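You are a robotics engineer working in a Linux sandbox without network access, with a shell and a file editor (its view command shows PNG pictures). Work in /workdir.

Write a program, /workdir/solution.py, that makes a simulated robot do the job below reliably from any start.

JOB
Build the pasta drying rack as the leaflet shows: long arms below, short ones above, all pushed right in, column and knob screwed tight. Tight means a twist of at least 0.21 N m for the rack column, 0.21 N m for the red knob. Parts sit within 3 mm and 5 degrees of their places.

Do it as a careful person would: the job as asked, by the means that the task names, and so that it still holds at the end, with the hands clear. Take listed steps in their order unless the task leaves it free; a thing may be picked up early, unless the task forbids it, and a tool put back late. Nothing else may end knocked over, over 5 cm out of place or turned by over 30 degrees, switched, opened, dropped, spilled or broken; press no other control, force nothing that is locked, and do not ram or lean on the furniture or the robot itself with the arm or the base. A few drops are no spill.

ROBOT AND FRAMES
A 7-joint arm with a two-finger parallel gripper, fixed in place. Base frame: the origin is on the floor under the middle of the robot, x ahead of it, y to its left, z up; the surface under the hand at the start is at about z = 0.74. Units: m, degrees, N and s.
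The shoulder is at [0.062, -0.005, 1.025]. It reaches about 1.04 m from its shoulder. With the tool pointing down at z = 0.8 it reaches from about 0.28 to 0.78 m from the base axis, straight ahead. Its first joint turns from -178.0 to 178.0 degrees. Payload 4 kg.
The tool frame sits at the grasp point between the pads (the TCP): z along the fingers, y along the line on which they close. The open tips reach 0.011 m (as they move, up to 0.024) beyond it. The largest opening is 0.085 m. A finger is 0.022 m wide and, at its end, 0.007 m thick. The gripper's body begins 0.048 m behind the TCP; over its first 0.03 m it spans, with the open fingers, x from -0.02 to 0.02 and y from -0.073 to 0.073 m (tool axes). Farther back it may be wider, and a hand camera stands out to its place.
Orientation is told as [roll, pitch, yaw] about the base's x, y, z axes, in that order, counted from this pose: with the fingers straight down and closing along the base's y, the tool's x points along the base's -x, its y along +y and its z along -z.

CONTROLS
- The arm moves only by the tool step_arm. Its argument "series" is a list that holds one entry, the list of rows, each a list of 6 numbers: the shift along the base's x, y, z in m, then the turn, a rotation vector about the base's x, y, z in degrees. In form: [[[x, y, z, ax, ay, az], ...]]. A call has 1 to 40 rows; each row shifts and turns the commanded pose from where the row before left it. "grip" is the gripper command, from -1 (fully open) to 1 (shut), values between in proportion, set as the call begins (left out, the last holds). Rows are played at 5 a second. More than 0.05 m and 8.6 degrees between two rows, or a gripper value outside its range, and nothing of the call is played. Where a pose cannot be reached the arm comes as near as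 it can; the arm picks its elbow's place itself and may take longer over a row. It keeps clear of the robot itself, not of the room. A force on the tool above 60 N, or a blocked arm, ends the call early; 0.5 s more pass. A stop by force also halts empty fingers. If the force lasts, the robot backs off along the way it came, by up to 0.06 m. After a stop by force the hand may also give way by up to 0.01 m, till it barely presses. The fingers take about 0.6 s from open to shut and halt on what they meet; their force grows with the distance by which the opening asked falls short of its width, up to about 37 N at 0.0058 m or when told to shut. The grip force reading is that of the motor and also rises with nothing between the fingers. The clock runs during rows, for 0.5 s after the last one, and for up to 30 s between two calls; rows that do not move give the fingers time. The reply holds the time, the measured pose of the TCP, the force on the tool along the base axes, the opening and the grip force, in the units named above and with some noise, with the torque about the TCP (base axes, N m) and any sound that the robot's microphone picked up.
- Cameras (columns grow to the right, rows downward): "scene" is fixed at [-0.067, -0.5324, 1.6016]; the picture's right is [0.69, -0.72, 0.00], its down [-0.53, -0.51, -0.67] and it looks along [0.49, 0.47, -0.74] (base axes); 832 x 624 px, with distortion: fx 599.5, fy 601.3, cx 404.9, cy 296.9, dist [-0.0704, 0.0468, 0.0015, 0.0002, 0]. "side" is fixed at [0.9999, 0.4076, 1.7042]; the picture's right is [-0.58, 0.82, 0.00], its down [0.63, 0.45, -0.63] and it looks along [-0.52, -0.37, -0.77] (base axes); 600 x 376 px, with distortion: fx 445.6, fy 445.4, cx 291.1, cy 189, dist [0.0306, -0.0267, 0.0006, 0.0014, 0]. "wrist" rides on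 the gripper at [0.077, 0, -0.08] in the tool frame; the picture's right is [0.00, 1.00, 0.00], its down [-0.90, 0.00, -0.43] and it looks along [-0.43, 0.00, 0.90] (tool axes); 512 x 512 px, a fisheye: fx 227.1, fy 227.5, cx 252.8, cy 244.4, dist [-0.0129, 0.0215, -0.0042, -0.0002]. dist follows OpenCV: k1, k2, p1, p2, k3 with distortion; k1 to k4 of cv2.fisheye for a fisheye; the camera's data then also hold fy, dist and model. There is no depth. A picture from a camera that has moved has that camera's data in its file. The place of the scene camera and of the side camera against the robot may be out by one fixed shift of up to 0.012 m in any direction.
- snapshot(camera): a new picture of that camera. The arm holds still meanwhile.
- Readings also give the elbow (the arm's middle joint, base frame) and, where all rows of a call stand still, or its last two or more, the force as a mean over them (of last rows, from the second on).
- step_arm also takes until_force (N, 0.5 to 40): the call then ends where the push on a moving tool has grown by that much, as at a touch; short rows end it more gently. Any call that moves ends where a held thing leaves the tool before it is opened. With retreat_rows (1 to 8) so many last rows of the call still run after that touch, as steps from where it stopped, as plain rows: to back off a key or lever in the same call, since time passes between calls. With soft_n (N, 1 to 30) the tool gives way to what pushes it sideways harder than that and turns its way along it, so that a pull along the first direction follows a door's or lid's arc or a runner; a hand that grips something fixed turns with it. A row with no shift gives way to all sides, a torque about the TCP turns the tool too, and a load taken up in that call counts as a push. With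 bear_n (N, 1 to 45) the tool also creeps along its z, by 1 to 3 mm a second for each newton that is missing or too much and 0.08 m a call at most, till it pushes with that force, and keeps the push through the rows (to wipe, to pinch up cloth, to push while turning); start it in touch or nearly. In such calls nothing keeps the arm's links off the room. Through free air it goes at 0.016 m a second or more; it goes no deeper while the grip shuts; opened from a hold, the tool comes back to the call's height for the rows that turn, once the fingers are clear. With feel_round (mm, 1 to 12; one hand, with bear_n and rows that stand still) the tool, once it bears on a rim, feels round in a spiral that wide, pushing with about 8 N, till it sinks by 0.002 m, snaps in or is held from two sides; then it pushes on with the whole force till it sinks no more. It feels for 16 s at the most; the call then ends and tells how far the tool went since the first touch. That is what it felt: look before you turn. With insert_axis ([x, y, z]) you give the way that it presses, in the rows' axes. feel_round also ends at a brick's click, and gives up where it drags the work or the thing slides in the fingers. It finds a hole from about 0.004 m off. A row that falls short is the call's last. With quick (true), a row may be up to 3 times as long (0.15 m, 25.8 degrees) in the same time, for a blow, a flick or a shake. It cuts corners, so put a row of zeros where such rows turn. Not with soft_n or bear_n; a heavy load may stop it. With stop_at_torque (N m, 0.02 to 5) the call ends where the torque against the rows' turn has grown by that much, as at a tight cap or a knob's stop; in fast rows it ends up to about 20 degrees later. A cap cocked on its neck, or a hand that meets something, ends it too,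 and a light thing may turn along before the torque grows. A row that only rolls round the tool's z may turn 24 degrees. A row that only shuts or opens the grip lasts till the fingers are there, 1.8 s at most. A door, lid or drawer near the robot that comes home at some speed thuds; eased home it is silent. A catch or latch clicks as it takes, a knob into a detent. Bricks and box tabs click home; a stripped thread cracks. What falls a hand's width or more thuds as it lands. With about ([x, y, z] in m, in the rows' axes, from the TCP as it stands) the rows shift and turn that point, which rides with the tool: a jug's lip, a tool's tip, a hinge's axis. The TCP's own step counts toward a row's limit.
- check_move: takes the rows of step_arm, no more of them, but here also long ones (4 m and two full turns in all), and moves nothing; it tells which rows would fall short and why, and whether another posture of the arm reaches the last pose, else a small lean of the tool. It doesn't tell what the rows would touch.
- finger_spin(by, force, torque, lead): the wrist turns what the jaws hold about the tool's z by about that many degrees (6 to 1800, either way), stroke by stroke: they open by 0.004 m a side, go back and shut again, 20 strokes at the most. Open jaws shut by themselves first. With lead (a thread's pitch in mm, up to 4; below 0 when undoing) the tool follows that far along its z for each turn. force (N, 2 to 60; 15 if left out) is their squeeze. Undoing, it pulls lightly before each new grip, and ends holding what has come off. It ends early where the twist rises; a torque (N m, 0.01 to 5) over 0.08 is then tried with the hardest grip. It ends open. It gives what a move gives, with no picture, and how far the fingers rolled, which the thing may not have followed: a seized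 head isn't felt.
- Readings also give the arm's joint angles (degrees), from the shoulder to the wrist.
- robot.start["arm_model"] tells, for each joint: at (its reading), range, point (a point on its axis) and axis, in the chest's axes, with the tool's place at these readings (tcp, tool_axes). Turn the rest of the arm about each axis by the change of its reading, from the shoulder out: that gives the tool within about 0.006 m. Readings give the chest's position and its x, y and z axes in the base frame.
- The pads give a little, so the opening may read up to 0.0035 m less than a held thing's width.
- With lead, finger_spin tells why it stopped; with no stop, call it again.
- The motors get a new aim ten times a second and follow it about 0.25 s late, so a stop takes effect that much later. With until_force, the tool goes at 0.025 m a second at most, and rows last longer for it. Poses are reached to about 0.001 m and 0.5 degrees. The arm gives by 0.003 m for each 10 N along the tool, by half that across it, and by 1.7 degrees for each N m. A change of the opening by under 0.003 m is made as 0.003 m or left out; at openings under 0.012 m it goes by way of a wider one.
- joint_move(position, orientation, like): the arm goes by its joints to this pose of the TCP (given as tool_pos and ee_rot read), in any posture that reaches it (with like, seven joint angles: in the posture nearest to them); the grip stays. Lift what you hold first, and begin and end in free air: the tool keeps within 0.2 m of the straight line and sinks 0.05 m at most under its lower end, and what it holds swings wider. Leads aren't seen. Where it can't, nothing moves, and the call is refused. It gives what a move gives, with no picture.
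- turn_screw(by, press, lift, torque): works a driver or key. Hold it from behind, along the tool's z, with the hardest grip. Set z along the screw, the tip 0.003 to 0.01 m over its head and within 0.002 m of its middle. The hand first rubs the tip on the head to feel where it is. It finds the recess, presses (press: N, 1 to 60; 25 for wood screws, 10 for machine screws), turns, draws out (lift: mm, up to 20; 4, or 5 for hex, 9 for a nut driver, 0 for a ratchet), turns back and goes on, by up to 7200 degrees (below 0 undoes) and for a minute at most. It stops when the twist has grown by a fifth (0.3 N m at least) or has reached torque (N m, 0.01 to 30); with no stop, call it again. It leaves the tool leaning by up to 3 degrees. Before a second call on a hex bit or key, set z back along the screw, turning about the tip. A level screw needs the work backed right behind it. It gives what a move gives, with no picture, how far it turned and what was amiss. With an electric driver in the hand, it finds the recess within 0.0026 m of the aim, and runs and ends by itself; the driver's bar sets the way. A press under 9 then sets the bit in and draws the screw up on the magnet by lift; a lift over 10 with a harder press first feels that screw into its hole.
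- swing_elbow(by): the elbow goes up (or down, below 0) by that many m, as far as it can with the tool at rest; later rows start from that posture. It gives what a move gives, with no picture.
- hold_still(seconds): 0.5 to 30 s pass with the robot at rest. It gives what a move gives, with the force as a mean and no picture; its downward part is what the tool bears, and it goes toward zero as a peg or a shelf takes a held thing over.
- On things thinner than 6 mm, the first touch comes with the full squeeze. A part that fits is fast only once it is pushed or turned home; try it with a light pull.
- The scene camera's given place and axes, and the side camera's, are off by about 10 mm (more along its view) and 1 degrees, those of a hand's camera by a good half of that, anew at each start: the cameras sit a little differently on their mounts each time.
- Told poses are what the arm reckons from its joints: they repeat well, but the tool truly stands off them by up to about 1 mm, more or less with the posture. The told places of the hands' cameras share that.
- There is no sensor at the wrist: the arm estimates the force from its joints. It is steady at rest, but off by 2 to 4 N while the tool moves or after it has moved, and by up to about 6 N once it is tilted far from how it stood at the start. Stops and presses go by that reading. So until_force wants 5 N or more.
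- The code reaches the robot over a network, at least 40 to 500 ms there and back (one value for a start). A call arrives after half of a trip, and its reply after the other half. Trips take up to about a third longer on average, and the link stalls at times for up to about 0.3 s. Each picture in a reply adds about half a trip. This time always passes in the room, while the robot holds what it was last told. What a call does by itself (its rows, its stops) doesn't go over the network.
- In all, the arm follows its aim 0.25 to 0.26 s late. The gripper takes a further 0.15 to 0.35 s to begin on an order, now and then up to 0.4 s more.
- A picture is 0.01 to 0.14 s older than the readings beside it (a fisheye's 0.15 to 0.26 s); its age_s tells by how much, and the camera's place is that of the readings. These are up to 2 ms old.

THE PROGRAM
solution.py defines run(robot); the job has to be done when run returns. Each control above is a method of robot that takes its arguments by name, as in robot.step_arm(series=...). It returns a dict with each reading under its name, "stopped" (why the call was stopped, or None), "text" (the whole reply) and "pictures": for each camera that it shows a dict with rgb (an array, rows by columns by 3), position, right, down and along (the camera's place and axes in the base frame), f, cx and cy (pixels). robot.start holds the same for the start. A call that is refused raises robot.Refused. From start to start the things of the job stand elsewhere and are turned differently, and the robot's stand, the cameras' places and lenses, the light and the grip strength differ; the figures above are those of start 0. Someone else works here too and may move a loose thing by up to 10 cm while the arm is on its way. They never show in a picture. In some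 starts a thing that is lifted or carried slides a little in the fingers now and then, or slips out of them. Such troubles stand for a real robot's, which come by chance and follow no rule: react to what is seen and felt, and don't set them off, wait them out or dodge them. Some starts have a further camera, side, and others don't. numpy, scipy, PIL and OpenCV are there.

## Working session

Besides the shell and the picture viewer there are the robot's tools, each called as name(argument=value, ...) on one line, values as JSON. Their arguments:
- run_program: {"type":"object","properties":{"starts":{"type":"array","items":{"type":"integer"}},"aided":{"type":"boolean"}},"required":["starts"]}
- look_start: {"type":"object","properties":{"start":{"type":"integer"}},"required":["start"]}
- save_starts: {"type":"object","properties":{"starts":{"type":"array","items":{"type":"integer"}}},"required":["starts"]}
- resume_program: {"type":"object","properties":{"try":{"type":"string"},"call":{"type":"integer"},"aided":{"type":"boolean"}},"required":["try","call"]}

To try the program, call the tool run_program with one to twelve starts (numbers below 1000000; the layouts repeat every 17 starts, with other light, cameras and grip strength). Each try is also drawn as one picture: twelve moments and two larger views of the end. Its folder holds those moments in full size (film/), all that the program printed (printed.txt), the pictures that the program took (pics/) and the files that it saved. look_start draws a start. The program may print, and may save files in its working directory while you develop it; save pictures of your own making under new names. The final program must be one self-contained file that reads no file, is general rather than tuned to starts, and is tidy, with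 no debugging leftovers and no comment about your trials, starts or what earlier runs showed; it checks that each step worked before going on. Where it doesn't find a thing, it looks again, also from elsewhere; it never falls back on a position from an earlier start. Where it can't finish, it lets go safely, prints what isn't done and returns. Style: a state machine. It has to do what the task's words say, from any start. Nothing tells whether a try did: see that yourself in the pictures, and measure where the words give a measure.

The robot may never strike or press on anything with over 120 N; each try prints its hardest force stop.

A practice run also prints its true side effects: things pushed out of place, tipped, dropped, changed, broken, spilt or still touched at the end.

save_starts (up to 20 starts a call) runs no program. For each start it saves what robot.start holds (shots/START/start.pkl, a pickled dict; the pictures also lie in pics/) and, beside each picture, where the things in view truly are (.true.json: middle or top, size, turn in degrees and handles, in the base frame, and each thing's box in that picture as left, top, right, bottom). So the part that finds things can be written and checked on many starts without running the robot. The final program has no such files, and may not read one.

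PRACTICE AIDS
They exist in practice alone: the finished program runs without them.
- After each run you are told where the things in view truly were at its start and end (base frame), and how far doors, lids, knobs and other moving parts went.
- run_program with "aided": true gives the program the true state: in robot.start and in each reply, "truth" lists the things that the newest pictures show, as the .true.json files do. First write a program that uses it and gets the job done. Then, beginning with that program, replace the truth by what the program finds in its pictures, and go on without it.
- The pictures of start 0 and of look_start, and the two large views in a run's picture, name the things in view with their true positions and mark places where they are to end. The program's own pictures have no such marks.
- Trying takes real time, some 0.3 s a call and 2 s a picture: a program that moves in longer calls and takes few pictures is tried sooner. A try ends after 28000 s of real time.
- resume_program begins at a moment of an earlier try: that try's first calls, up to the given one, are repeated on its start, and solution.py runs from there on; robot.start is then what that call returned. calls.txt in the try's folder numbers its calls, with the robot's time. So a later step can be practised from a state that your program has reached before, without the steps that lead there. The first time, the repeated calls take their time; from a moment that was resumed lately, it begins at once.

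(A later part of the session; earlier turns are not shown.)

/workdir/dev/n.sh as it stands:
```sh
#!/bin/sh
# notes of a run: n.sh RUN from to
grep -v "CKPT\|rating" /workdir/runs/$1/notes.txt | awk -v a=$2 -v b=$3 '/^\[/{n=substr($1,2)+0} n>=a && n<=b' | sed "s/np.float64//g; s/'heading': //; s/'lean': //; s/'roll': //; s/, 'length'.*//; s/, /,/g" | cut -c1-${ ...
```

```bash
cd /workdir; sh dev/n.sh 026_start6 0 900 170 | grep -v "gripped\|swung\|  seen\|  foot\|in hand"
```

```text
[27] mount [0.6,-0.4,5.5] [-0.    0.38 -0.06] table [250.9,273.5,739.9] [0.97,0.9,0.93,0.92,0.95]
[27] found 17 wood 1.4197877753525971
[27] take collar [701.6,305.2,748.9] {330,30,0.0
[44]  lowered [-0.2,0.7,28.3] [-0.94 -1.29  6.42]
[47]  seated [-0.4,0.1,1.0] [-0.003  0.002  1.   ] 0.8 err ([0.1,0.7,-0.9],0)
[47] take column [645.8,127.3,754.9] {180,32,0
[63]  lowered [0.4,-0.1,50.1] [-3.01 -2.34  4.68]
[66]  seated [0.9,-0.7,-0.3] [-0.001 -0.002  1.   ] 0.85 err ([-0.7,0.6,0.4],0)
[72]  spin {'mean force': [-0.67,-1.73,0.42],'fingers rolled': 930.0,'strokes': 6} None 's rolled: 930.0\nstrokes: 6'
[73]  spin {'mean force': [-1.11,1.57,-0.38],'fingers rolled': 596.0,'strokes': 6} None 's rolled: 596.0\nstrokes: 6'
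[74]  spin {'mean force': [-0.39,-1.23,-0.27],'fingers rolled': 202.0,'strokes': 3} None 's rolled: 202.0\nstrokes: 3'
[79]  seated [0.2,-0.8,-0.3] [-0.002  0.002  1.   ] 0.91 err ([0.1,0.3,0.3],0)
[92]  twist [0.74,0.55,0.61,0.75,0.61,1.16,0.88,0.99] 0.4 0.41
[105]  twist [0.61,0.71,0.6,0.55,0.72,0.89,0.74,0.58] 0.48 0.18
[118]  twist [0.54,0.51,0.59,0.64,0.5,0.76,0.74,0.89] 0.5 0.19
[132]  twist [0.63,0.84,0.67,0.89,0.83,0.79,0.82,0.99] 0.61 0.21
[146]  twist [0.66,0.45,0.88,0.77,0.62,0.58,0.55,0.76] 0.46 0.23
[159]  twist [0.48,0.69,0.74,0.68,0.86,0.6,0.6,0.79] 0.46 0.25
[172]  twist [-0.06,0.42,0.94,0.67,0.86,0.72,0.59,0.89] 0.37 0.42
[173] take large hub [251.2,273.8,751.9] {190,40,0.0
[186]  lowered [-0.4,-0.1,245.6] [-0.5  1.5  4.2]
[187]  felt [-2.4,1.6,164.9] [-1.19  1.44  3.76]
[188]  lowered [-2.7,2.0,150.4] [-0.98 -0.06  5.66]
[191]  seated [-3.8,0.9,0.0] [ 0.002 -0.005  1.   ] 0.68 err ([-0.1,1.9,0.1],0)
[191] take long arm [195.7,556.6,757.9] {180,20,0
[200]  far -23.6 0.94 3.4
[202]  hub [0.7,1.1,0.0] [0.2 0.3] 0.79 az err 0.9 err ([-0.8,0.7,0.0],0)
[208]  in 17.4 -1.0 True
[210]  in 17.7 -7.4 False
[216]  arm out by -0.1 droop -6.5 turn 0.8 0.89 err ([-0.1,1.3,-4.9],-4,-10.9)
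[216] take long arm [190.3,593.9,757.9] {0,20,0
[227]  far 1.1 1.04 -0.9
[229]  hub [-0.3,0.5,0.1] [ 1.1 -0.4] 0.87 az err -0.4 err ([0.5,0.2,0.0],2)
[235]  in 15.8 -0.5 True
[237]  in 15.6 0.4 True
[242]  arm out by 0.1 droop -7.5 turn 0.5 0.89 err ([0.5,0.7,-4.9],-4,-10.9)
[242] take long arm [184.7,631.9,757.9] {0,20,0
[253]  far 1.1 1.12 0.1
[255]  hub [0.1,-0.0,0.1] [1.4 0.4] 0.87 az err 0.1 err ([0.4,0.3,1.0],2)
[259]  in 16.0 0.0 True
[261]  in 15.7 1.3 True
[266]  arm out by 0.1 droop -7.3 turn 0.3 0.9 err ([0.2,1.3,-3.9],-3,-9.9)
[266] take long arm [179.7,669.8,757.9] {0,20,0
[277]  far 1.5 1.02 0.5
[279]  hub [0.0,0.1,0.1] [1.  1.1] 0.85 az err 0.5 err ([0.4,0.2,1.0],2)
[283]  in 15.5 -0.6 True
[285]  in 15.5 1.1 True
[290]  arm out by 0.4 droop -3.6 turn -0.2 0.91 err ([0.4,-0.3,-1.9],-2,-4.9)
[290] take long arm [173.9,707.6,757.9] {0,20,0
[302]  far 1.5 1.15 0.5
[304]  hub [0.1,0.1,0.1] [0.6 1.4] 0.86 az err 0.5 err ([0.3,0.1,-0.0],2)
[309]  in 15.5 -1.0 True
[311]  in 15.4 -1.0 True
[316]  arm out by 0.2 droop -3.6 turn 0.1 0.92 err ([0.3,0.3,-1.9],-2,-4.9)
[316] take long arm [169.2,746.1,757.9] {0,20,12
[328]  far 1.5 1.11 0.5
[330]  hub [-0.1,-0.5,0.1] [-0.2  0.2] 0.86 az err 0.5 err ([0.4,0.6,0.0],0)
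[334]  in 16.2 0.0 True
[336]  in 16.1 0.1 True
[340]  arm out by -0.2 droop -0.9 turn 0.3 0.97 err ([-0.3,0.4,-0.9],-1,-2.9)
[340] take spacer sleeve [569.8,221.4,757.9] {100,40,0.0
[355]  lowered [0.5,0.1,175.3] [-1.68  0.36  5.16]
[358]  seated [-0.6,-0.6,0.2] [ 0.007 -0.004  1.   ] 0.82 err ([-0.2,1.2,-0.1],0)
[358] take small hub [814.3,272.2,751.9] {50,30,0.0
[372]  lowered [1.0,0.3,210.7] [-0.79 -1.42  5.2 ]
[375]  seated [0.4,0.5,0.4] [-0. -0.  1.] 0.57 err ([-0.4,0.7,-0.3],0)
[375] take short arm [428.2,198.1,757.9] {0,8,22
[385]  far 36.6 1.17 -0.5
[387]  hub [0.4,-0.3,0.2] [-1.   0.2] 0.51 az err -0.5 err ([-0.8,0.9,-0.1],0)
[392]  in 15.8 -1.2 True
[394]  in 16.1 -3.3 True
[399]  arm out by 1.4 droop -3.8 turn 0.9 0.83 err ([1.3,0.2,-3.9],-4,-9.9)
[399] take short arm [436.3,160.0,757.9] {0,20,-12
[410]  far 0.0 1.19 -1.1
[412]  hub [0.6,-0.7,0.2] [ 0.1 -1.3] 0.51 az err -1.1 err ([-0.4,1.6,-0.1],2)
[416]  in 14.6 -3.9 True
[418]  in 15.9 -1.5 True
[422]  arm out by 1.1 droop -1.6 turn 0.6 0.8 err ([1.1,-0.8,-2.9],-3,-6.9)
[422] take short arm [445.6,122.5,757.9] {0,8,22
[431]  far 0.5 1.15 -0.5
[433]  hub [-0.1,0.0,0.1] [-1.3 -1.3] 0.39 az err -0.0 err ([-0.3,1.6,-0.0],2)
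[437]  in 15.3 -2.8 True
[439]  in 16.5 -2.7 True
[443]  arm out by 0.6 droop -0.7 turn 0.6 0.83 err ([0.2,-1.0,-1.9],-2,-5.9)
[443] take short arm [454.1,85.6,757.9] {180,20,-22
[454]  far 0.5 1.13 -0.5
[456]  hub [-0.2,0.6,0.1] [0.6 0.1] 0.44 az err -0.5 err ([-0.1,0.9,-0.0],0)
[460]  in 15.9 -2.9 True
[462]  in 15.5 -8.1 True
[466]  arm out by 1.9 droop -1.9 turn 0.3 0.85 err ([2.3,0.3,-0.9],-2,-4.9)
[468]  arms turned 0.5 true -0.6
[468]  arms turned 0.5 true -1.3
[468] take red knob [546.2,307.7,753.4] {120,30,0.0
[483]  lowered [0.6,-0.1,241.7] [-2.33 -1.64  8.04]
[486]  seated [-0.2,-0.1,1.0] [ 0. -0.  1.] 0.92 err None
[490]  spin {'mean force': [-1.48,-0.67,1.92],'fingers rolled': 930.0,'strokes': 6} None 's rolled: 930.0\nstrokes: 6'
[491]  spin {'mean force': [-1.71,-0.16,1.61],'fingers rolled': 720.0,'strokes': 5} None 's rolled: 720.0\nstrokes: 5'
[492]  spin {'mean force': [-2.07,-0.65,0.92],'fingers rolled': 510.0,'strokes': 5} the twist at the wrist rose to the torque asked for 's rolled: 510.0\nstrokes: 5\nstop
[496]  seated [0.5,0.0,-0.3] [-0.001  0.001  1.   ] 0.85 err None
[498]  arms turned -4.5 true -1.1
[498]  arms turned -4.0 true -1.3
```

```bash
cd /workdir && wc -l src/*.py dev/*.py && cat src/10_base.py src/20_hand.py
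```

```text
   159 src/10_base.py
   193 src/20_hand.py
   260 src/30_view.py
   255 src/40_find.py
    77 src/50_grip.py
   193 src/60_job.py
   504 src/70_states.py
    40 dev/ba0.py
    46 dev/ba1.py
    47 dev/ba2.py
    25 dev/body_arm.py
    25 dev/body_push.py
    56 dev/dry.py
    48 dev/exp1.py
    36 dev/geo.py
    32 dev/lib0.py
   111 dev/lib1.py
    25 dev/lib_exp.py
    10 dev/mont.py
    39 dev/off.py
    46 dev/tools.py
    82 dev/tools2.py
    74 dev/vis0.py
  2383 total
from collections import Counter
from contextlib import suppress
from itertools import product

import cv2
import numpy as np
from scipy.ndimage import map_coordinates
from scipy.spatial.transform import Rotation

UP = np.array([0.0, 0.0, 1.0])
TOOL_DOWN = np.diag([-1.0, 1.0, -1.0])
CAMERA_AT = np.array([0.0773, 0.0, -0.0799])
CAMERA_AXES = np.array([[0.0, 1.0, 0.0], [-0.9028, 0.0, -0.43], [-0.43, 0.0, 0.9028]]).T
FULL_OPENING = 0.085
TABLE = 0.74
LOW, TALL = 0.04, 0.29
LEAFLET_LEAN = 0.4


class Trouble(Exception):
    """A step did not work; the state machine decides how to go on."""


class Dropped(Trouble):
    """The held part has left the fingers."""


class Slid(Trouble):
    """The held part has moved so far between the pads that it needs a new grip."""


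class Hopeless(Trouble):
    """Trying again would not help."""


# ---------------------------------------------------------------- geometry

def norm(v):
    return float(np.linalg.norm(v))


def unit(v):
    return v / np.maximum(np.linalg.norm(v, axis=-1, keepdims=True), 1e-12)


def flat(v):
    return np.asarray(v, float) * [1.0, 1.0, 0.0]


def at_height(p, z):
    return np.array([p[0], p[1], z])


def wrap(angle, period=360.0):
    return (angle + period / 2) % period - period / 2


def toward(heading):
    return np.array([np.cos(np.radians(heading)), np.sin(np.radians(heading)), 0.0])


def heading_of(v):
    return float(np.degrees(np.arctan2(v[1], v[0])))


def turn(vector):
    """Rotation matrix of a rotation vector in degrees."""
    return Rotation.from_rotvec(vector, degrees=True).as_matrix()


def turn_of(matrix):
    return Rotation.from_matrix(matrix).as_rotvec(degrees=True)


def turn_onto(a, b):
    """The shortest rotation that takes the unit vector a to b."""
    return turn(unit(np.cross(a, b)) * angle_between(a, b))


def angle_between(a, b):
    return float(np.degrees(np.arctan2(norm(np.cross(a, b)), np.dot(a, b))))


def frame_about(axis):
    x = unit(np.cross([0.0, 1.0, 0.0] if abs(axis[2]) > 0.7 else UP, axis))
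    return np.column_stack([x, np.cross(axis, x), axis])


def tool_frame(heading, lean=0.0, roll=0.0):
    """Tool axes with the camera's side toward heading, the fingers leaning that way and rolled about it."""
    return turn(UP * heading) @ turn([roll, 0, 0]) @ turn([0, -lean, 0]) @ np.diag([1.0, -1.0, -1.0])


def tool_heading(rot):
    return heading_of(rot[:, 1]) + 90.0


def tip_reach(opening):
    """How far the finger tips stand beyond the TCP at this opening."""
    return 0.0243 - 0.05715 * (1 - np.sqrt(1 - (opening / 0.1143 - 0.092) ** 2))


def low_corner(rot, opening):
    """From the TCP to the lowest edge of the pads."""
    return rot @ [-0.011 * np.sign(rot[2, 0]), 0.0, tip_reach(opening)]


# ---------------------------------------------------------------- the arm

class Kinematics:
    """The arm's own model, for choosing poses that it reaches with room to spare."""

    def __init__(self, start):
        model, chest = start["arm_model"], np.array(start["chest position"])
        self.zero = np.array(model["at"])
        self.limits = np.array(model["range"])
        self.points = np.array(model["point"]) + chest
        self.axes = unit(np.array(model["axis"]))
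        self.tcp = np.array(model["tcp"]) + chest
        self.tool = np.array(model["tool_axes"]).T
        self.base = flat(self.points[0])

    def bearing(self, p):
        return heading_of(p - self.base)

    def forward(self, q):
        """The pose of the tool and the places of the joints."""
        rot, shift, points = np.eye(3), np.zeros(3), []
        for joint, point in zip(turn(self.axes * (q - self.zero)[:, None]), self.points):
            points.append(rot @ point + shift)
            shift = shift + rot @ (point - joint @ point)
            rot = rot @ joint
        return rot @ self.tcp + shift, rot @ self.tool, np.array(points)

    def posture(self, p, rot):
        """The joint angles for a pose, with the elbow up and the wrist bent down."""
        shoulder, elbow, wrist = self.points[[1, 3, 5]]
        upper, fore = norm(elbow - shoulder), norm(wrist - elbow)
        reach = p - rot[:, 2] * norm(self.tcp - wrist) - at_height(self.base, shoulder[2])
        bend = np.arccos(np.clip((reach @ reach - upper ** 2 - fore ** 2) / (2 * upper * fore), -1, 1))
        lift = np.arctan2(norm(flat(reach)), reach[2]) - np.arctan2(fore * np.sin(bend), upper + fore * np.cos(bend))
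        arm = [heading_of(reach), np.degrees(lift), 0.0, np.degrees(bend)]
        left = self.forward(np.array(arm + [0.0, 0.0, 0.0]))[1].T @ rot
        hand = [np.arctan2(left[1, 2], -left[0, 2]), np.arccos(np.clip(left[2, 2], -1, 1)),
                np.arctan2(left[2, 1], left[2, 0])]
        return np.r_[arm, np.degrees(hand)]

    def leeway(self, q):
        """The degrees that a posture keeps from the joints' ends and from a straight elbow or wrist."""
        ends = min(np.min(q - self.limits[:, 0]), np.min(self.limits[:, 1] - q))
        return min(ends, q[3] - 12, q[5] - 4, 125 - abs(q[4]))

    @staticmethod
    def eased(q, end):
        """A posture near q whose joints are in their easy range, or no farther out of it than those of end."""
        low, high = np.array([[-160, -110, -9, 32, -105, 22, -150], [160, 110, 9, 126, 105, 97, 150]])
        easy = np.clip(q, np.minimum(low, end), np.maximum(high, end))
        easy[1] -= 0.43 * (easy[3] - q[3])
        return easy


class Hand:
    """Moves the tool and keeps track of the pose that it was last told."""

    STILL = [np.zeros(6)]

    def __init__(self, robot):
        self.robot = robot
        self.arm = Kinematics(robot.start)
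        self.room = Room(self.arm.base)
        self.mount = np.zeros(6)
        self.load = self.lost = None
        self.span, self.wary = 0.0, False
        self.note(robot.start)

    @property
    def held(self):
        """The held part in the base frame."""
        return self.load.moved(self.p, self.rot)

    def hold(self, part):
        """Notes that the fingers have shut on a part, which sets its axis midway between the pads.

        An arm then counts as pointing to the camera's side, any other reversible part as pointing to the wrist.
        """
        load = part.moved(-self.rot.T @ self.p, self.rot.T)
        load = Part(part.shape, load.base * [1, 0, 1], load.axis * [1, 0, 1])
        backward = load.axis[0] < 0 if part.shape in HUB_OF else load.axis[2] > 0
        self.load, self.span = load.reversed() if part.shape.reversible and backward else load, self.opening

    def placing(self, point, place, axis, seed):
        """The pose near the axes seed that gives the held part this axis, with its point (tool axes) at a place."""
        rot = turn_onto(seed @ self.load.axis, axis) @ seed
        return place - rot @ point, rot

    def note(self, reply, keep_aim=False):
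        self.reply = reply
        self.p = np.array(reply["tool_pos"])
        self.rot = Rotation.from_euler("xyz", reply["ee_rot"], degrees=True).as_matrix() @ TOOL_DOWN
        self.force = np.array(reply.get("mean force", reply["wrist_force"]))  # DEV
        self.opening = reply["opening"]
        self.joints = np.array(reply["joint angles"])
        if not keep_aim:
            self.aim_p, self.aim_rot = self.p, self.rot
        if self.load and (self.opening < 0.005 or "left the tool" in (reply["stopped"] or "")):
            self.lost, self.load = self.held, None
            raise Dropped("the %s slipped out of the fingers" % self.lost.shape.name)

    def play(self, rows, **options):
        """Plays the rows; True if they all ran."""
        for first in range(0, len(rows), 40):
            part = np.array(rows[first:first + 40], float)
            reply = self.robot.step_arm(series=[part.tolist()], **options)
            for row in part:
                self.aim_p, self.aim_rot = self.aim_p + row[:3], turn(row[3:]) @ self.aim_rot
            cut = bool(reply["stopped"]) or "out of reach" in reply["text"]
            self.note(reply, keep_aim=not (cut or "bear_n" in options))
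            if cut:
                return False
        return True

    def follow(self, poses, step=0.04, **options):
        """Goes in straight lines through the poses and settles there; True if nothing stopped it."""
        rows, (p0, rot0) = [], (self.aim_p, self.aim_rot)
        for p, rot in poses:
            shift, spin = p - p0, turn_of(rot @ rot0.T)
            count = max(1, int(np.ceil(max(norm(shift) / step, norm(spin) / 8.4))))
            rows, p0, rot0 = rows + [np.r_[shift, spin] / count] * count, p, rot
        return self.play(rows + self.STILL * 2, **options)

    def shift(self, by, step=0.02, **options):
        return self.follow([(self.aim_p + by, self.aim_rot)], step, **options)

    def go(self, p, rot, within=0.003, point=np.zeros(3)):
        """A straight move through free air that brings a point of the tool to its place."""
        goal = p + rot @ point
        for _ in range(4):
            if not self.follow([(p, rot)], 0.025):
                raise Trouble("a move did not arrive: %s" % (self.reply["stopped"] or "out of reach"))
            miss = goal - self.p - self.rot @ point
            if norm(miss) < within:
                return
            p = p + 0.7 * miss

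    def gaps(self, postures, low):
        """For each posture, the room round balls that cover the forearm, the gripper and what it holds."""
        half = self.opening / 2 + 0.005
        balls = [(0, 0.05, -0.05, 0.025), (0, -0.05, -0.05, 0.025), (0, 0, -0.09, 0.042), (0.078, 0, -0.09, 0.022),
                 (0, 0, -0.17, 0.07), (0, 0, -0.26, 0.055), (0, half, 0.005, 0.015), (0, -half, 0.005, 0.015)]
        if self.load:
            radius, extent = self.load.shape.radius, self.load.shape.extent
            balls += [(*self.load.at(s), radius) for s in np.linspace(radius, max(extent - radius, radius), 8)]
        balls, middles = np.array(balls), []
        for p, rot, joints in map(self.arm.forward, postures):
            forearm = joints[5] + np.outer([0.0, 0.3, 0.6, 1.0], joints[3] - joints[5])
            middles.append(np.vstack([forearm, balls[:, :3] @ rot.T + p]))
        return self.room.clearance(np.array(middles), low) - np.r_[[0.055] * 4, balls[:, 3]]

    def ease(self, poses):
        """How well the arm takes these poses, in degrees of leeway; a lack of room counts against it."""
        postures = [self.arm.posture(*pose) for pose in poses]
        leeway = min(self.arm.leeway(q) for q in postures)
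        if leeway < -8:
            return leeway - 1000
        gaps = self.gaps(postures, low=False)[:, :10]
        lack = (np.maximum(0.025 - gaps, 0) + 8 * np.maximum(-gaps, 0)).sum(1).max()
        return min(4 * leeway, leeway, 20 + 0.1 * leeway) - 500 * lack - 0.02 * abs(postures[0][6] - self.joints[6])

    def lead_out(self, q, back, out, aside, height):
        """Postures that lead from one: back along the tool, out from the rack, and up to a height over the table."""
        p, rot = self.arm.forward(q)[:2]
        places = [p - rot[:, 2] * back]
        away = flat(places[0] - self.room.rack[0].base) if self.room.rack else UP
        away = unit(away - 0.02 * flat(rot[:, 2])) * (norm(away) < 0.35)
        places.append(places[0] + away * out + np.cross(UP, away) * aside)
        places.append(at_height(places[1], max(places[1][2], self.room.table + height)))
        return [self.arm.eased(q + wrap(self.arm.posture(place, rot) - q), q) for place in places]

    def lack(self, corners):
        """The postures along a chain of them, and how much room they lack at the worst place."""
        route = corners[:1] + [a + (b - a) * t for a, b in zip(corners, corners[1:])
                               for t in np.linspace(0, 1, 2 + int(np.abs(b - a).max() / 2.5))[1:]]
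        gaps = self.gaps(route, low=True)
        gone = np.r_[0, np.cumsum(np.abs(np.diff(route, axis=0)).max(1))][:, None]
        near_ends = np.minimum(gaps[0] + 0.001 * gone, gaps[-1] + 0.001 * (gone[-1] - gone)) - 0.004
        wanted = np.minimum(np.minimum(gaps[0], gaps[-1]).clip(0.01, 0.028), near_ends)
        return max(np.max(wanted - gaps), 0.0), route

    def route(self, p, rot):
        """Postures that lead to a pose: straight there if that is clear, or else round the rack or over the top."""
        first, last = self.arm.posture(self.aim_p, self.aim_rot), self.arm.posture(p, rot)
        first, routes = self.joints + wrap(first - self.joints), []
        heights = (0.0, 0.08, 0.12, 0.18, 0.25, 0.32, 0.38, 0.44)[6 * self.wary:]
        exits = ((0.0, 0.0, 0.0), (0.0, 0.06, 0.0), (0.06, 0.0, 0.0), (0.0, 0.12, 0.0))
        others = np.random.default_rng(0).uniform([-0.03, -0.02, -0.07], [0.13, 0.15, 0.07], (150, 2, 3))
        others = [(0.38, *pair) for pair in np.maximum(others, [0.0, 0.0, -1.0])]
        for height, leave, enter in [*product(heights, exits, exits), *others]:
            routes.append(self.lack([first, *self.lead_out(first, *leave, height),
                                     *self.lead_out(last, *enter, height)[::-1], last]))
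            if routes[-1][0] == 0:
                break
        lack, route = min(routes, key=lambda entry: entry[0])
        say("   route", len(routes), mm(lack)) if lack > 0 else None  # DEV
        if lack > (0.02 if self.load else 0.008):
            raise Trouble("there is no clear way for the hand")
        return route

    def paced(self, route):
        """The postures of a route that lie one row apart; a held part is carried more gently."""
        poses, (shift, spin) = [self.arm.forward(q)[:2] for q in route], (0.026, 6.5) if self.load else (0.044, 7.8)
        rows = np.cumsum([0] + [max(norm(b[0] - a[0]) / shift, norm(turn_of(b[1] @ a[1].T)) / spin, 1e-6)
                                for a, b in zip(poses, poses[1:])])
        marks = np.linspace(0, rows[-1], 2 + int(rows[-1]))[1:]
        return np.column_stack([np.interp(marks, rows, joint) for joint in np.transpose(route)])

    def travel(self, p, rot):
        """Goes through free air to a pose, clear of the room and with the elbow up."""
        for attempt in range(4):
            route = self.paced(self.route(p, rot))
            if attempt == 2:
                self.change_posture(route[min(4, len(route) - 1)])
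                continue
            arrived = self.follow([self.arm.forward(q)[:2] for q in route[:-1]] + [(p, rot)], step=0.049)
            self.wary = bool(self.reply["stopped"])
            if self.wary:
                raise Trouble("a move was stopped: %s" % self.reply["stopped"])
            if not arrived or abs(self.joints[2]) > min(20, max(self.arm.leeway(route[-1]), 8)):
                self.note(self.robot.swing_elbow(by=0.3))
            if arrived:
                break
            say("   fell short", attempt, self.joints)  # DEV
        else:
            raise Trouble("the arm finds no way to the pose")
        if norm(self.p - p) > 0.003 or norm(turn_of(self.rot @ rot.T)) > 1.5:
            self.go(p, rot)

    def change_posture(self, q):
        p, rot = self.arm.forward(q)[:2]
        angles = Rotation.from_matrix(rot @ TOOL_DOWN).as_euler("xyz", degrees=True)
        self.note(self.robot.joint_move(position=p.tolist(), orientation=angles.tolist(), like=q.tolist()))

    def open_to(self, width):
        self.play(self.STILL, grip=float(np.clip(1 - 2 * width / FULL_OPENING, -1, 1)))

    def release(self, wider):
        """Lets go of the held part, unless it has just slipped out, and gives it as it was left."""
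        part, self.load = self.held if self.load else self.lost, None
        self.open_to(self.span + wider)
        return part

    def look(self):
        return View(self.robot.snapshot(camera="wrist")["pictures"]["wrist"], self)
```

```bash
cd /workdir && cat src/30_view.py
```

```text
# ---------------------------------------------------------------- pictures

WARM, RED, LIGHT = np.array([1.0, 0.0, -1.0]), np.array([1.0, -1.5, 0.5]), np.ones(3) / 3


class View:
    """One picture of the wrist camera, with the pose of the tool that took it."""

    def __init__(self, picture, hand):
        self.rgb = cv2.GaussianBlur(picture["rgb"].astype(np.float32), (0, 0), 0.6)
        self.haze = 0.15 * float(self.rgb[100:300, 100:400].mean())
        self.focal = np.array([picture["f"], picture["fy"]])
        self.middle = np.array([picture["cx"], picture["cy"]])
        self.dist = np.array(picture["dist"], float)
        left, _, right = np.linalg.svd(np.column_stack([picture["right"], picture["down"], picture["along"]]))
        self.told_p, self.told_rot = np.array(picture["position"], float), left @ right
        self.tool_rot = self.told_rot @ CAMERA_AXES.T
        self.tool_p, self.opening = self.told_p - self.tool_rot @ CAMERA_AT, hand.opening
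        self.remount(hand.mount)

    def remount(self, mount):
        """Corrects the told pose by a shift (m) and a turn (rad) in the camera's own axes."""
        self.p = self.told_p + self.told_rot @ mount[:3]
        self.rot = self.told_rot @ turn(np.degrees(mount[3:]))

    def project(self, points):
        c = (points - self.p) @ self.rot
        radius = np.maximum(np.hypot(c[..., 0], c[..., 1]), 1e-9)
        angle = np.arctan2(radius, c[..., 2])
        bent = angle * np.polyval(np.r_[self.dist[3::-1], 1.0], angle ** 2)
        return c[..., :2] * (bent / radius)[..., None] * self.focal + self.middle

    def colours_at(self, points):
        return self.colours(self.project(points))

    def tones_at(self, points, blend):
        return self.tone(self.colours_at(points), blend)

    def colours(self, pixels):
        where = [pixels[..., 1], pixels[..., 0]]
        return np.stack([map_coordinates(self.rgb[..., k], where, order=1, mode="nearest") for k in range(3)], -1)

    def tone(self, colours, blend):
        """A blend of the channels, on a scale on which their differences hardly depend on the exposure."""
        return np.log((colours + self.haze) / (272 - colours)) @ blend

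    def sees(self, points, margin=0.002):
        """Which points lie in the picture, away from the outline of the gripper."""
        eye = (self.p - self.tool_p) @ self.tool_rot
        rays = (points - self.tool_p) @ self.tool_rot - eye + 1e-9
        tip, half = tip_reach(self.opening), self.opening / 2
        boxes = [(0.017, -0.075, 0.075, -0.15, -0.052),
                 (0.011, half, half + 0.010, tip - 0.04, tip),
                 (0.014, half, half + 0.020, tip - 0.05, tip - 0.018),
                 (0.020, min(half, 0.01), half + 0.035, -0.06, tip - 0.04)]
        free = np.linalg.norm(self.project(points) - self.middle, axis=-1) < 240
        for x, y0, y1, z0, z1 in boxes:
            for side in (1, -1):
                a = (np.array([-x - margin, side * (y0 - margin), z0]) - eye) / rays
                b = (np.array([x + margin, side * (y1 + margin), z1 + margin]) - eye) / rays
                enter, leave = np.minimum(a, b).max(-1), np.maximum(a, b).min(-1)
                free &= ~((enter < leave) & (leave > 0) & (enter < 1.5))
        return free

    def edges(self, points, tangents, normals, reach, blend):
        """Looks across an outline for the edge where the tone falls outward.

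        Gives the edge's pixels, the outline's normals in the picture and the edge's strength.
        """
        pixels = self.project(points)
        along = unit(self.project(points + 1e-4 * tangents) - pixels)
        across = along[:, ::-1] * [1, -1]
        across *= np.sign(((self.project(points + 1e-4 * normals) - pixels) * across).sum(1))[:, None]
        steps = np.arange(-reach - 3, reach + 3.01, 0.5)
        line = pixels[:, None] + steps[None, :, None] * across[:, None]
        profile = np.mean([self.colours(line + k * along[:, None]) for k in (-1, 0, 1)], 0)
        tone = self.tone(profile, blend)
        fall = (tone[:, 4:-8] - tone[:, 8:-4]) * np.exp(-0.5 * (steps[6:-6] / (1.2 * reach)) ** 2)
        each, best = np.arange(len(points)), fall.argmax(1) + 6
        glow = profile ** 1.6
        contrast = glow[each, best - 4] - glow[each, best + 4]
        near = (glow[each[:, None], best[:, None] + np.arange(-6, 7)] * contrast[:, None]).sum(2)
        slope = near[:, :-2] - near[:, 2:]
        peak = slope[:, 1:-1].argmax(1) + 1
        a, b, c = slope[each, peak - 1], slope[each, peak], slope[each, peak + 1]
        offset = steps[best] + 0.5 * (peak - 5 + np.clip(0.5 * (a - c) / np.minimum(a - 2 * b + c, -1e-6), -1, 1))
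        return pixels + offset[:, None] * across, across, fall.max(1)


# ---------------------------------------------------------------- the parts

class Shape:
    """A turned part, in mm: its profile (height, radius), the tone that sets it off, and how high its axis lies."""

    def __init__(self, name, profile, blend=WARM, count=1, lies=None, bore=None, rod=0):
        self.name, self.blend, self.count, self.lies = name, blend, count, lies and lies / 1000
        self.z, self.r = np.array(profile, float).T / 1000
        self.length, self.radius = self.z[-1], self.r.max()
        self.bore, self.extent = bore and bore / 1000, self.length + rod / 1000
        self.reversible = np.allclose(self.r, self.r[::-1])

    def outline(self, eye):
        """Points, tangents and outward normals of the silhouette that an eye sees, in the part's axes."""
        z, r = np.r_[0.0, self.z, self.length], np.r_[0.0, self.r, 0.0]
        faces = unit(np.column_stack([np.diff(z), -np.diff(r)]))
        distance, bearing = np.hypot(eye[0], eye[1]) + 1e-9, np.arctan2(eye[1], eye[0])
        pieces = []
        for j in range(1, len(z) - 1):
            if faces[j - 1, 0] * faces[j, 1] > faces[j - 1, 1] * faces[j, 0]:
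                spokes = ring(int(np.clip(4200 * r[j], 32, 160)))
                facing = [faces[k, 0] * (spokes @ eye - r[j]) + faces[k, 1] * (eye[2] - z[j]) > 0 for k in (j - 1, j)]
                spokes = spokes[facing[0] != facing[1]]
                out = faces[j - 1] + faces[j]
                pieces.append((spokes * r[j] + UP * z[j], np.cross(UP, spokes), spokes * out[0] + UP * out[1]))
            count = int(np.hypot(z[j + 1] - z[j], r[j + 1] - r[j]) / 0.0015)
            cosine = (r[j] - faces[j, 1] * (eye[2] - z[j]) / max(faces[j, 0], 1e-9)) / distance
            if count and abs(cosine) < 1:
                for side in (1, -1):
                    spoke = toward(np.degrees(bearing + side * np.arccos(cosine)))
                    a, b = spoke * r[j] + UP * z[j], spoke * r[j + 1] + UP * z[j + 1]
                    pieces.append((a + (np.arange(count)[:, None] + 0.5) / count * (b - a),
                                   np.tile(unit(b - a), (count, 1)),
                                   np.tile(spoke * faces[j, 0] + UP * faces[j, 1], (count, 1))))
        points, tangents, normals = (np.vstack(x) for x in zip(*pieces))
        shown = ~self.holds(points[:, None] + unit(eye - points)[:, None] * np.geomspace(0.002, 0.2, 24)[:, None],
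                            -0.0003).any(1)
        return points[shown], tangents[shown], normals[shown]

    def holds(self, points, margin):
        radius = np.interp(points[..., 2], self.z, self.r, left=-1, right=-1)
        return np.hypot(points[..., 0], points[..., 1]) < radius + margin


def ring(count):
    angles = np.linspace(0, 2 * np.pi, count, endpoint=False)
    return np.column_stack([np.cos(angles), np.sin(angles), 0 * angles])


def bevelled(radius, length, bevel):
    return [(0, radius - bevel), (bevel, radius), (length - bevel, radius), (length, radius - bevel)]


FOOT = Shape("marble foot", [(0, 89), (1, 90), (25.5, 90), (27, 88.5)], WARM + 0.3 * LIGHT, rod=30)
COLLAR = Shape("collar", [(0, 27), (10.5, 27), (16, 19.2), (18, 13)], WARM - 0.5 * LIGHT, bore=4.2)
COLUMN = Shape("column", [(0, 14), (1, 15), (22, 15), (29, 13.6), (92, 13.6), (98, 14.8), (105, 14.8)],
               lies=15, rod=95)
LARGE_HUB = Shape("large hub", bevelled(29, 24, 1), WARM - 0.5 * LIGHT, bore=5.05)
SLEEVE = Shape("spacer sleeve", bevelled(13.45, 36, 0.5), bore=5.05)
SMALL_HUB = Shape("small hub", bevelled(24, 24, 1), WARM - 0.5 * LIGHT, bore=5.05)
KNOB = Shape("red knob", [(0, 10), (4.5, 10), (4.6, 12.5), (9, 16), (21, 16), (27, 13.2)], RED)
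LONG_ARM = Shape("long arm", bevelled(6, 165, 1.2), count=6, lies=18)
SHORT_ARM = Shape("short arm", bevelled(6, 115, 1.2), count=4, lies=18)
SHAPES = [FOOT, COLLAR, COLUMN, LARGE_HUB, LONG_ARM, SLEEVE, SMALL_HUB, SHORT_ARM, KNOB]
HUB_OF = {LONG_ARM: LARGE_HUB, SHORT_ARM: SMALL_HUB}


class Part:
    """A shape at a place: the middle of its base, and its axis."""

    def __init__(self, shape, base, axis=UP):
        self.shape, self.base, self.axis = shape, np.array(base, float), unit(np.array(axis, float))
        self.support = 0.0

    def at(self, length):
        return self.base + self.axis * length

    @property
    def centre(self):
        return self.at(self.shape.length / 2)

    @property
    def top(self):
        return self.at(self.shape.length)

    @property
    def lying(self):
        return abs(self.axis[2]) < 0.7

    def moved(self, shift, rot=np.eye(3)):
        return Part(self.shape, rot @ self.base + shift, rot @ self.axis)

    def reversed(self):
        return Part(self.shape, self.top, -self.axis)

    def distance(self, points):
        """How far points lie from the part, as seen from above."""
        run = flat(self.axis) * self.shape.extent
        share = np.clip(flat(points - self.base) @ run / (run @ run + 1e-12), 0, 1)
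        return np.linalg.norm(flat(points - self.base) - share[..., None] * run, axis=-1) - self.shape.radius

    def gap(self, points):
        """How far points lie from the cylinders that enclose the part's body and its rod."""
        along = (points - self.base) @ self.axis
        aside = np.linalg.norm(points - self.base - along[..., None] * self.axis, axis=-1)
        return np.min([np.max([aside - radius, -along, along - length], axis=0)
                       for radius, length in ((self.shape.radius, self.shape.length), (0.005, self.shape.extent))], axis=0)

    def overlaps(self, other):
        """Whether two finds are one and the same thing."""
        return np.median(other.distance(self.base + np.outer(np.linspace(0, 1, 5), self.top - self.base))) < 0.004

    def hides(self, eye, points):
        """Which points the part hides from an eye."""
        ray = points[:, None] + (eye - points)[:, None] * np.linspace(0.0, 0.95, 80)[:, None]
        return self.shape.holds((ray - self.base) @ frame_about(self.axis), 0.002).any(1)

    def sightings(self, view, reach, before=()):
        """Outline points, how their pixels answer to a shift, their misses (px) and whether an edge was there."""
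        axes, shape = frame_about(self.axis), self.shape
        eye = (view.p - self.base) @ axes
        outlines = [shape.outline(eye) + (shape.blend,)]
        if shape.bore and reach < 6 and abs(eye[2]) - shape.length > 0.5 * np.hypot(eye[0], eye[1]):
            spokes, face = ring(32), UP * shape.length * (eye[2] > 0)
            outlines.append((spokes * shape.bore + face, np.cross(UP, spokes), spokes, -LIGHT))
        found = []
        for points, tangents, normals, blend in outlines:
            points = points @ axes.T + self.base
            shown = view.sees(points)
            for other in before:
                shown &= ~other.hides(view.p, points)
            points = points[shown]
            edge, across, strength = view.edges(points, tangents[shown] @ axes.T, normals[shown] @ axes.T,
                                                reach, blend)
            pixels = view.project(points)
            slopes = [((view.project(points + 1e-5 * e) - pixels) * across).sum(1) / 1e-5 for e in np.eye(3)]
            found.append((points, np.column_stack(slopes), ((edge - pixels) * across).sum(1), strength > 0.08))
        return [np.concatenate(x) for x in zip(*found)]


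def robust_solve(jacobian, misses, prior, pull, scale):
    """Least squares that pays little heed to stray edges; the rows of prior hold the step near pull."""
    step = np.zeros(jacobian.shape[1])
    for width in (4.0, 2.0, 1.4, 1.0, 1.0, 1.0):
        weight = 1.0 / (1 + ((misses - jacobian @ step) / (width * scale)) ** 2) ** 2 / (3 * scale) ** 2
        step = np.linalg.solve(jacobian.T @ (jacobian * weight[:, None]) + prior.T @ prior,
                               jacobian.T @ (misses * weight) + prior.T @ prior @ pull)
    return step


def fit(views, guess, slack=(0.02, 0.02, 1e-5), sway=(0.001, 0.001, 0.001), axes=np.eye(3), reach=10, before=()):
    """Lays a part's outline onto the edges of the pictures.

    slack (m) and sway (degrees) tell how far it may shift along and turn about the given axes.
    Its support is then the share of the outline that lies on an edge.
    """
    prior = np.kron(np.eye(2), axes.T) / np.r_[slack, np.radians(sway)][:, None]
    part, gone = guess, np.zeros(6)
    for span in [r for r in (24, 16, 10, 10, 6, 4, 3, 2, 2) if r <= reach]:
        points, slopes, misses, seen = (np.concatenate(x) for x in zip(*(part.sightings(v, span, before)
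                                                                         for v in views)))
        if seen.sum() < 12:
            return part.moved(0.0)
        jacobian = np.hstack([slopes, np.cross(points - part.centre, slopes)])
        step = robust_solve(jacobian[seen], misses[seen], prior, -gone, max(0.5, span / 4))
        rot = turn(np.degrees(step[3:]))
        part, gone = part.moved(part.centre - rot @ part.centre + step[:3], rot), gone + step
        part.support = float(np.mean(seen * np.exp(-0.5 * ((misses - jacobian @ step) / 0.8) ** 2)))
    return part
```

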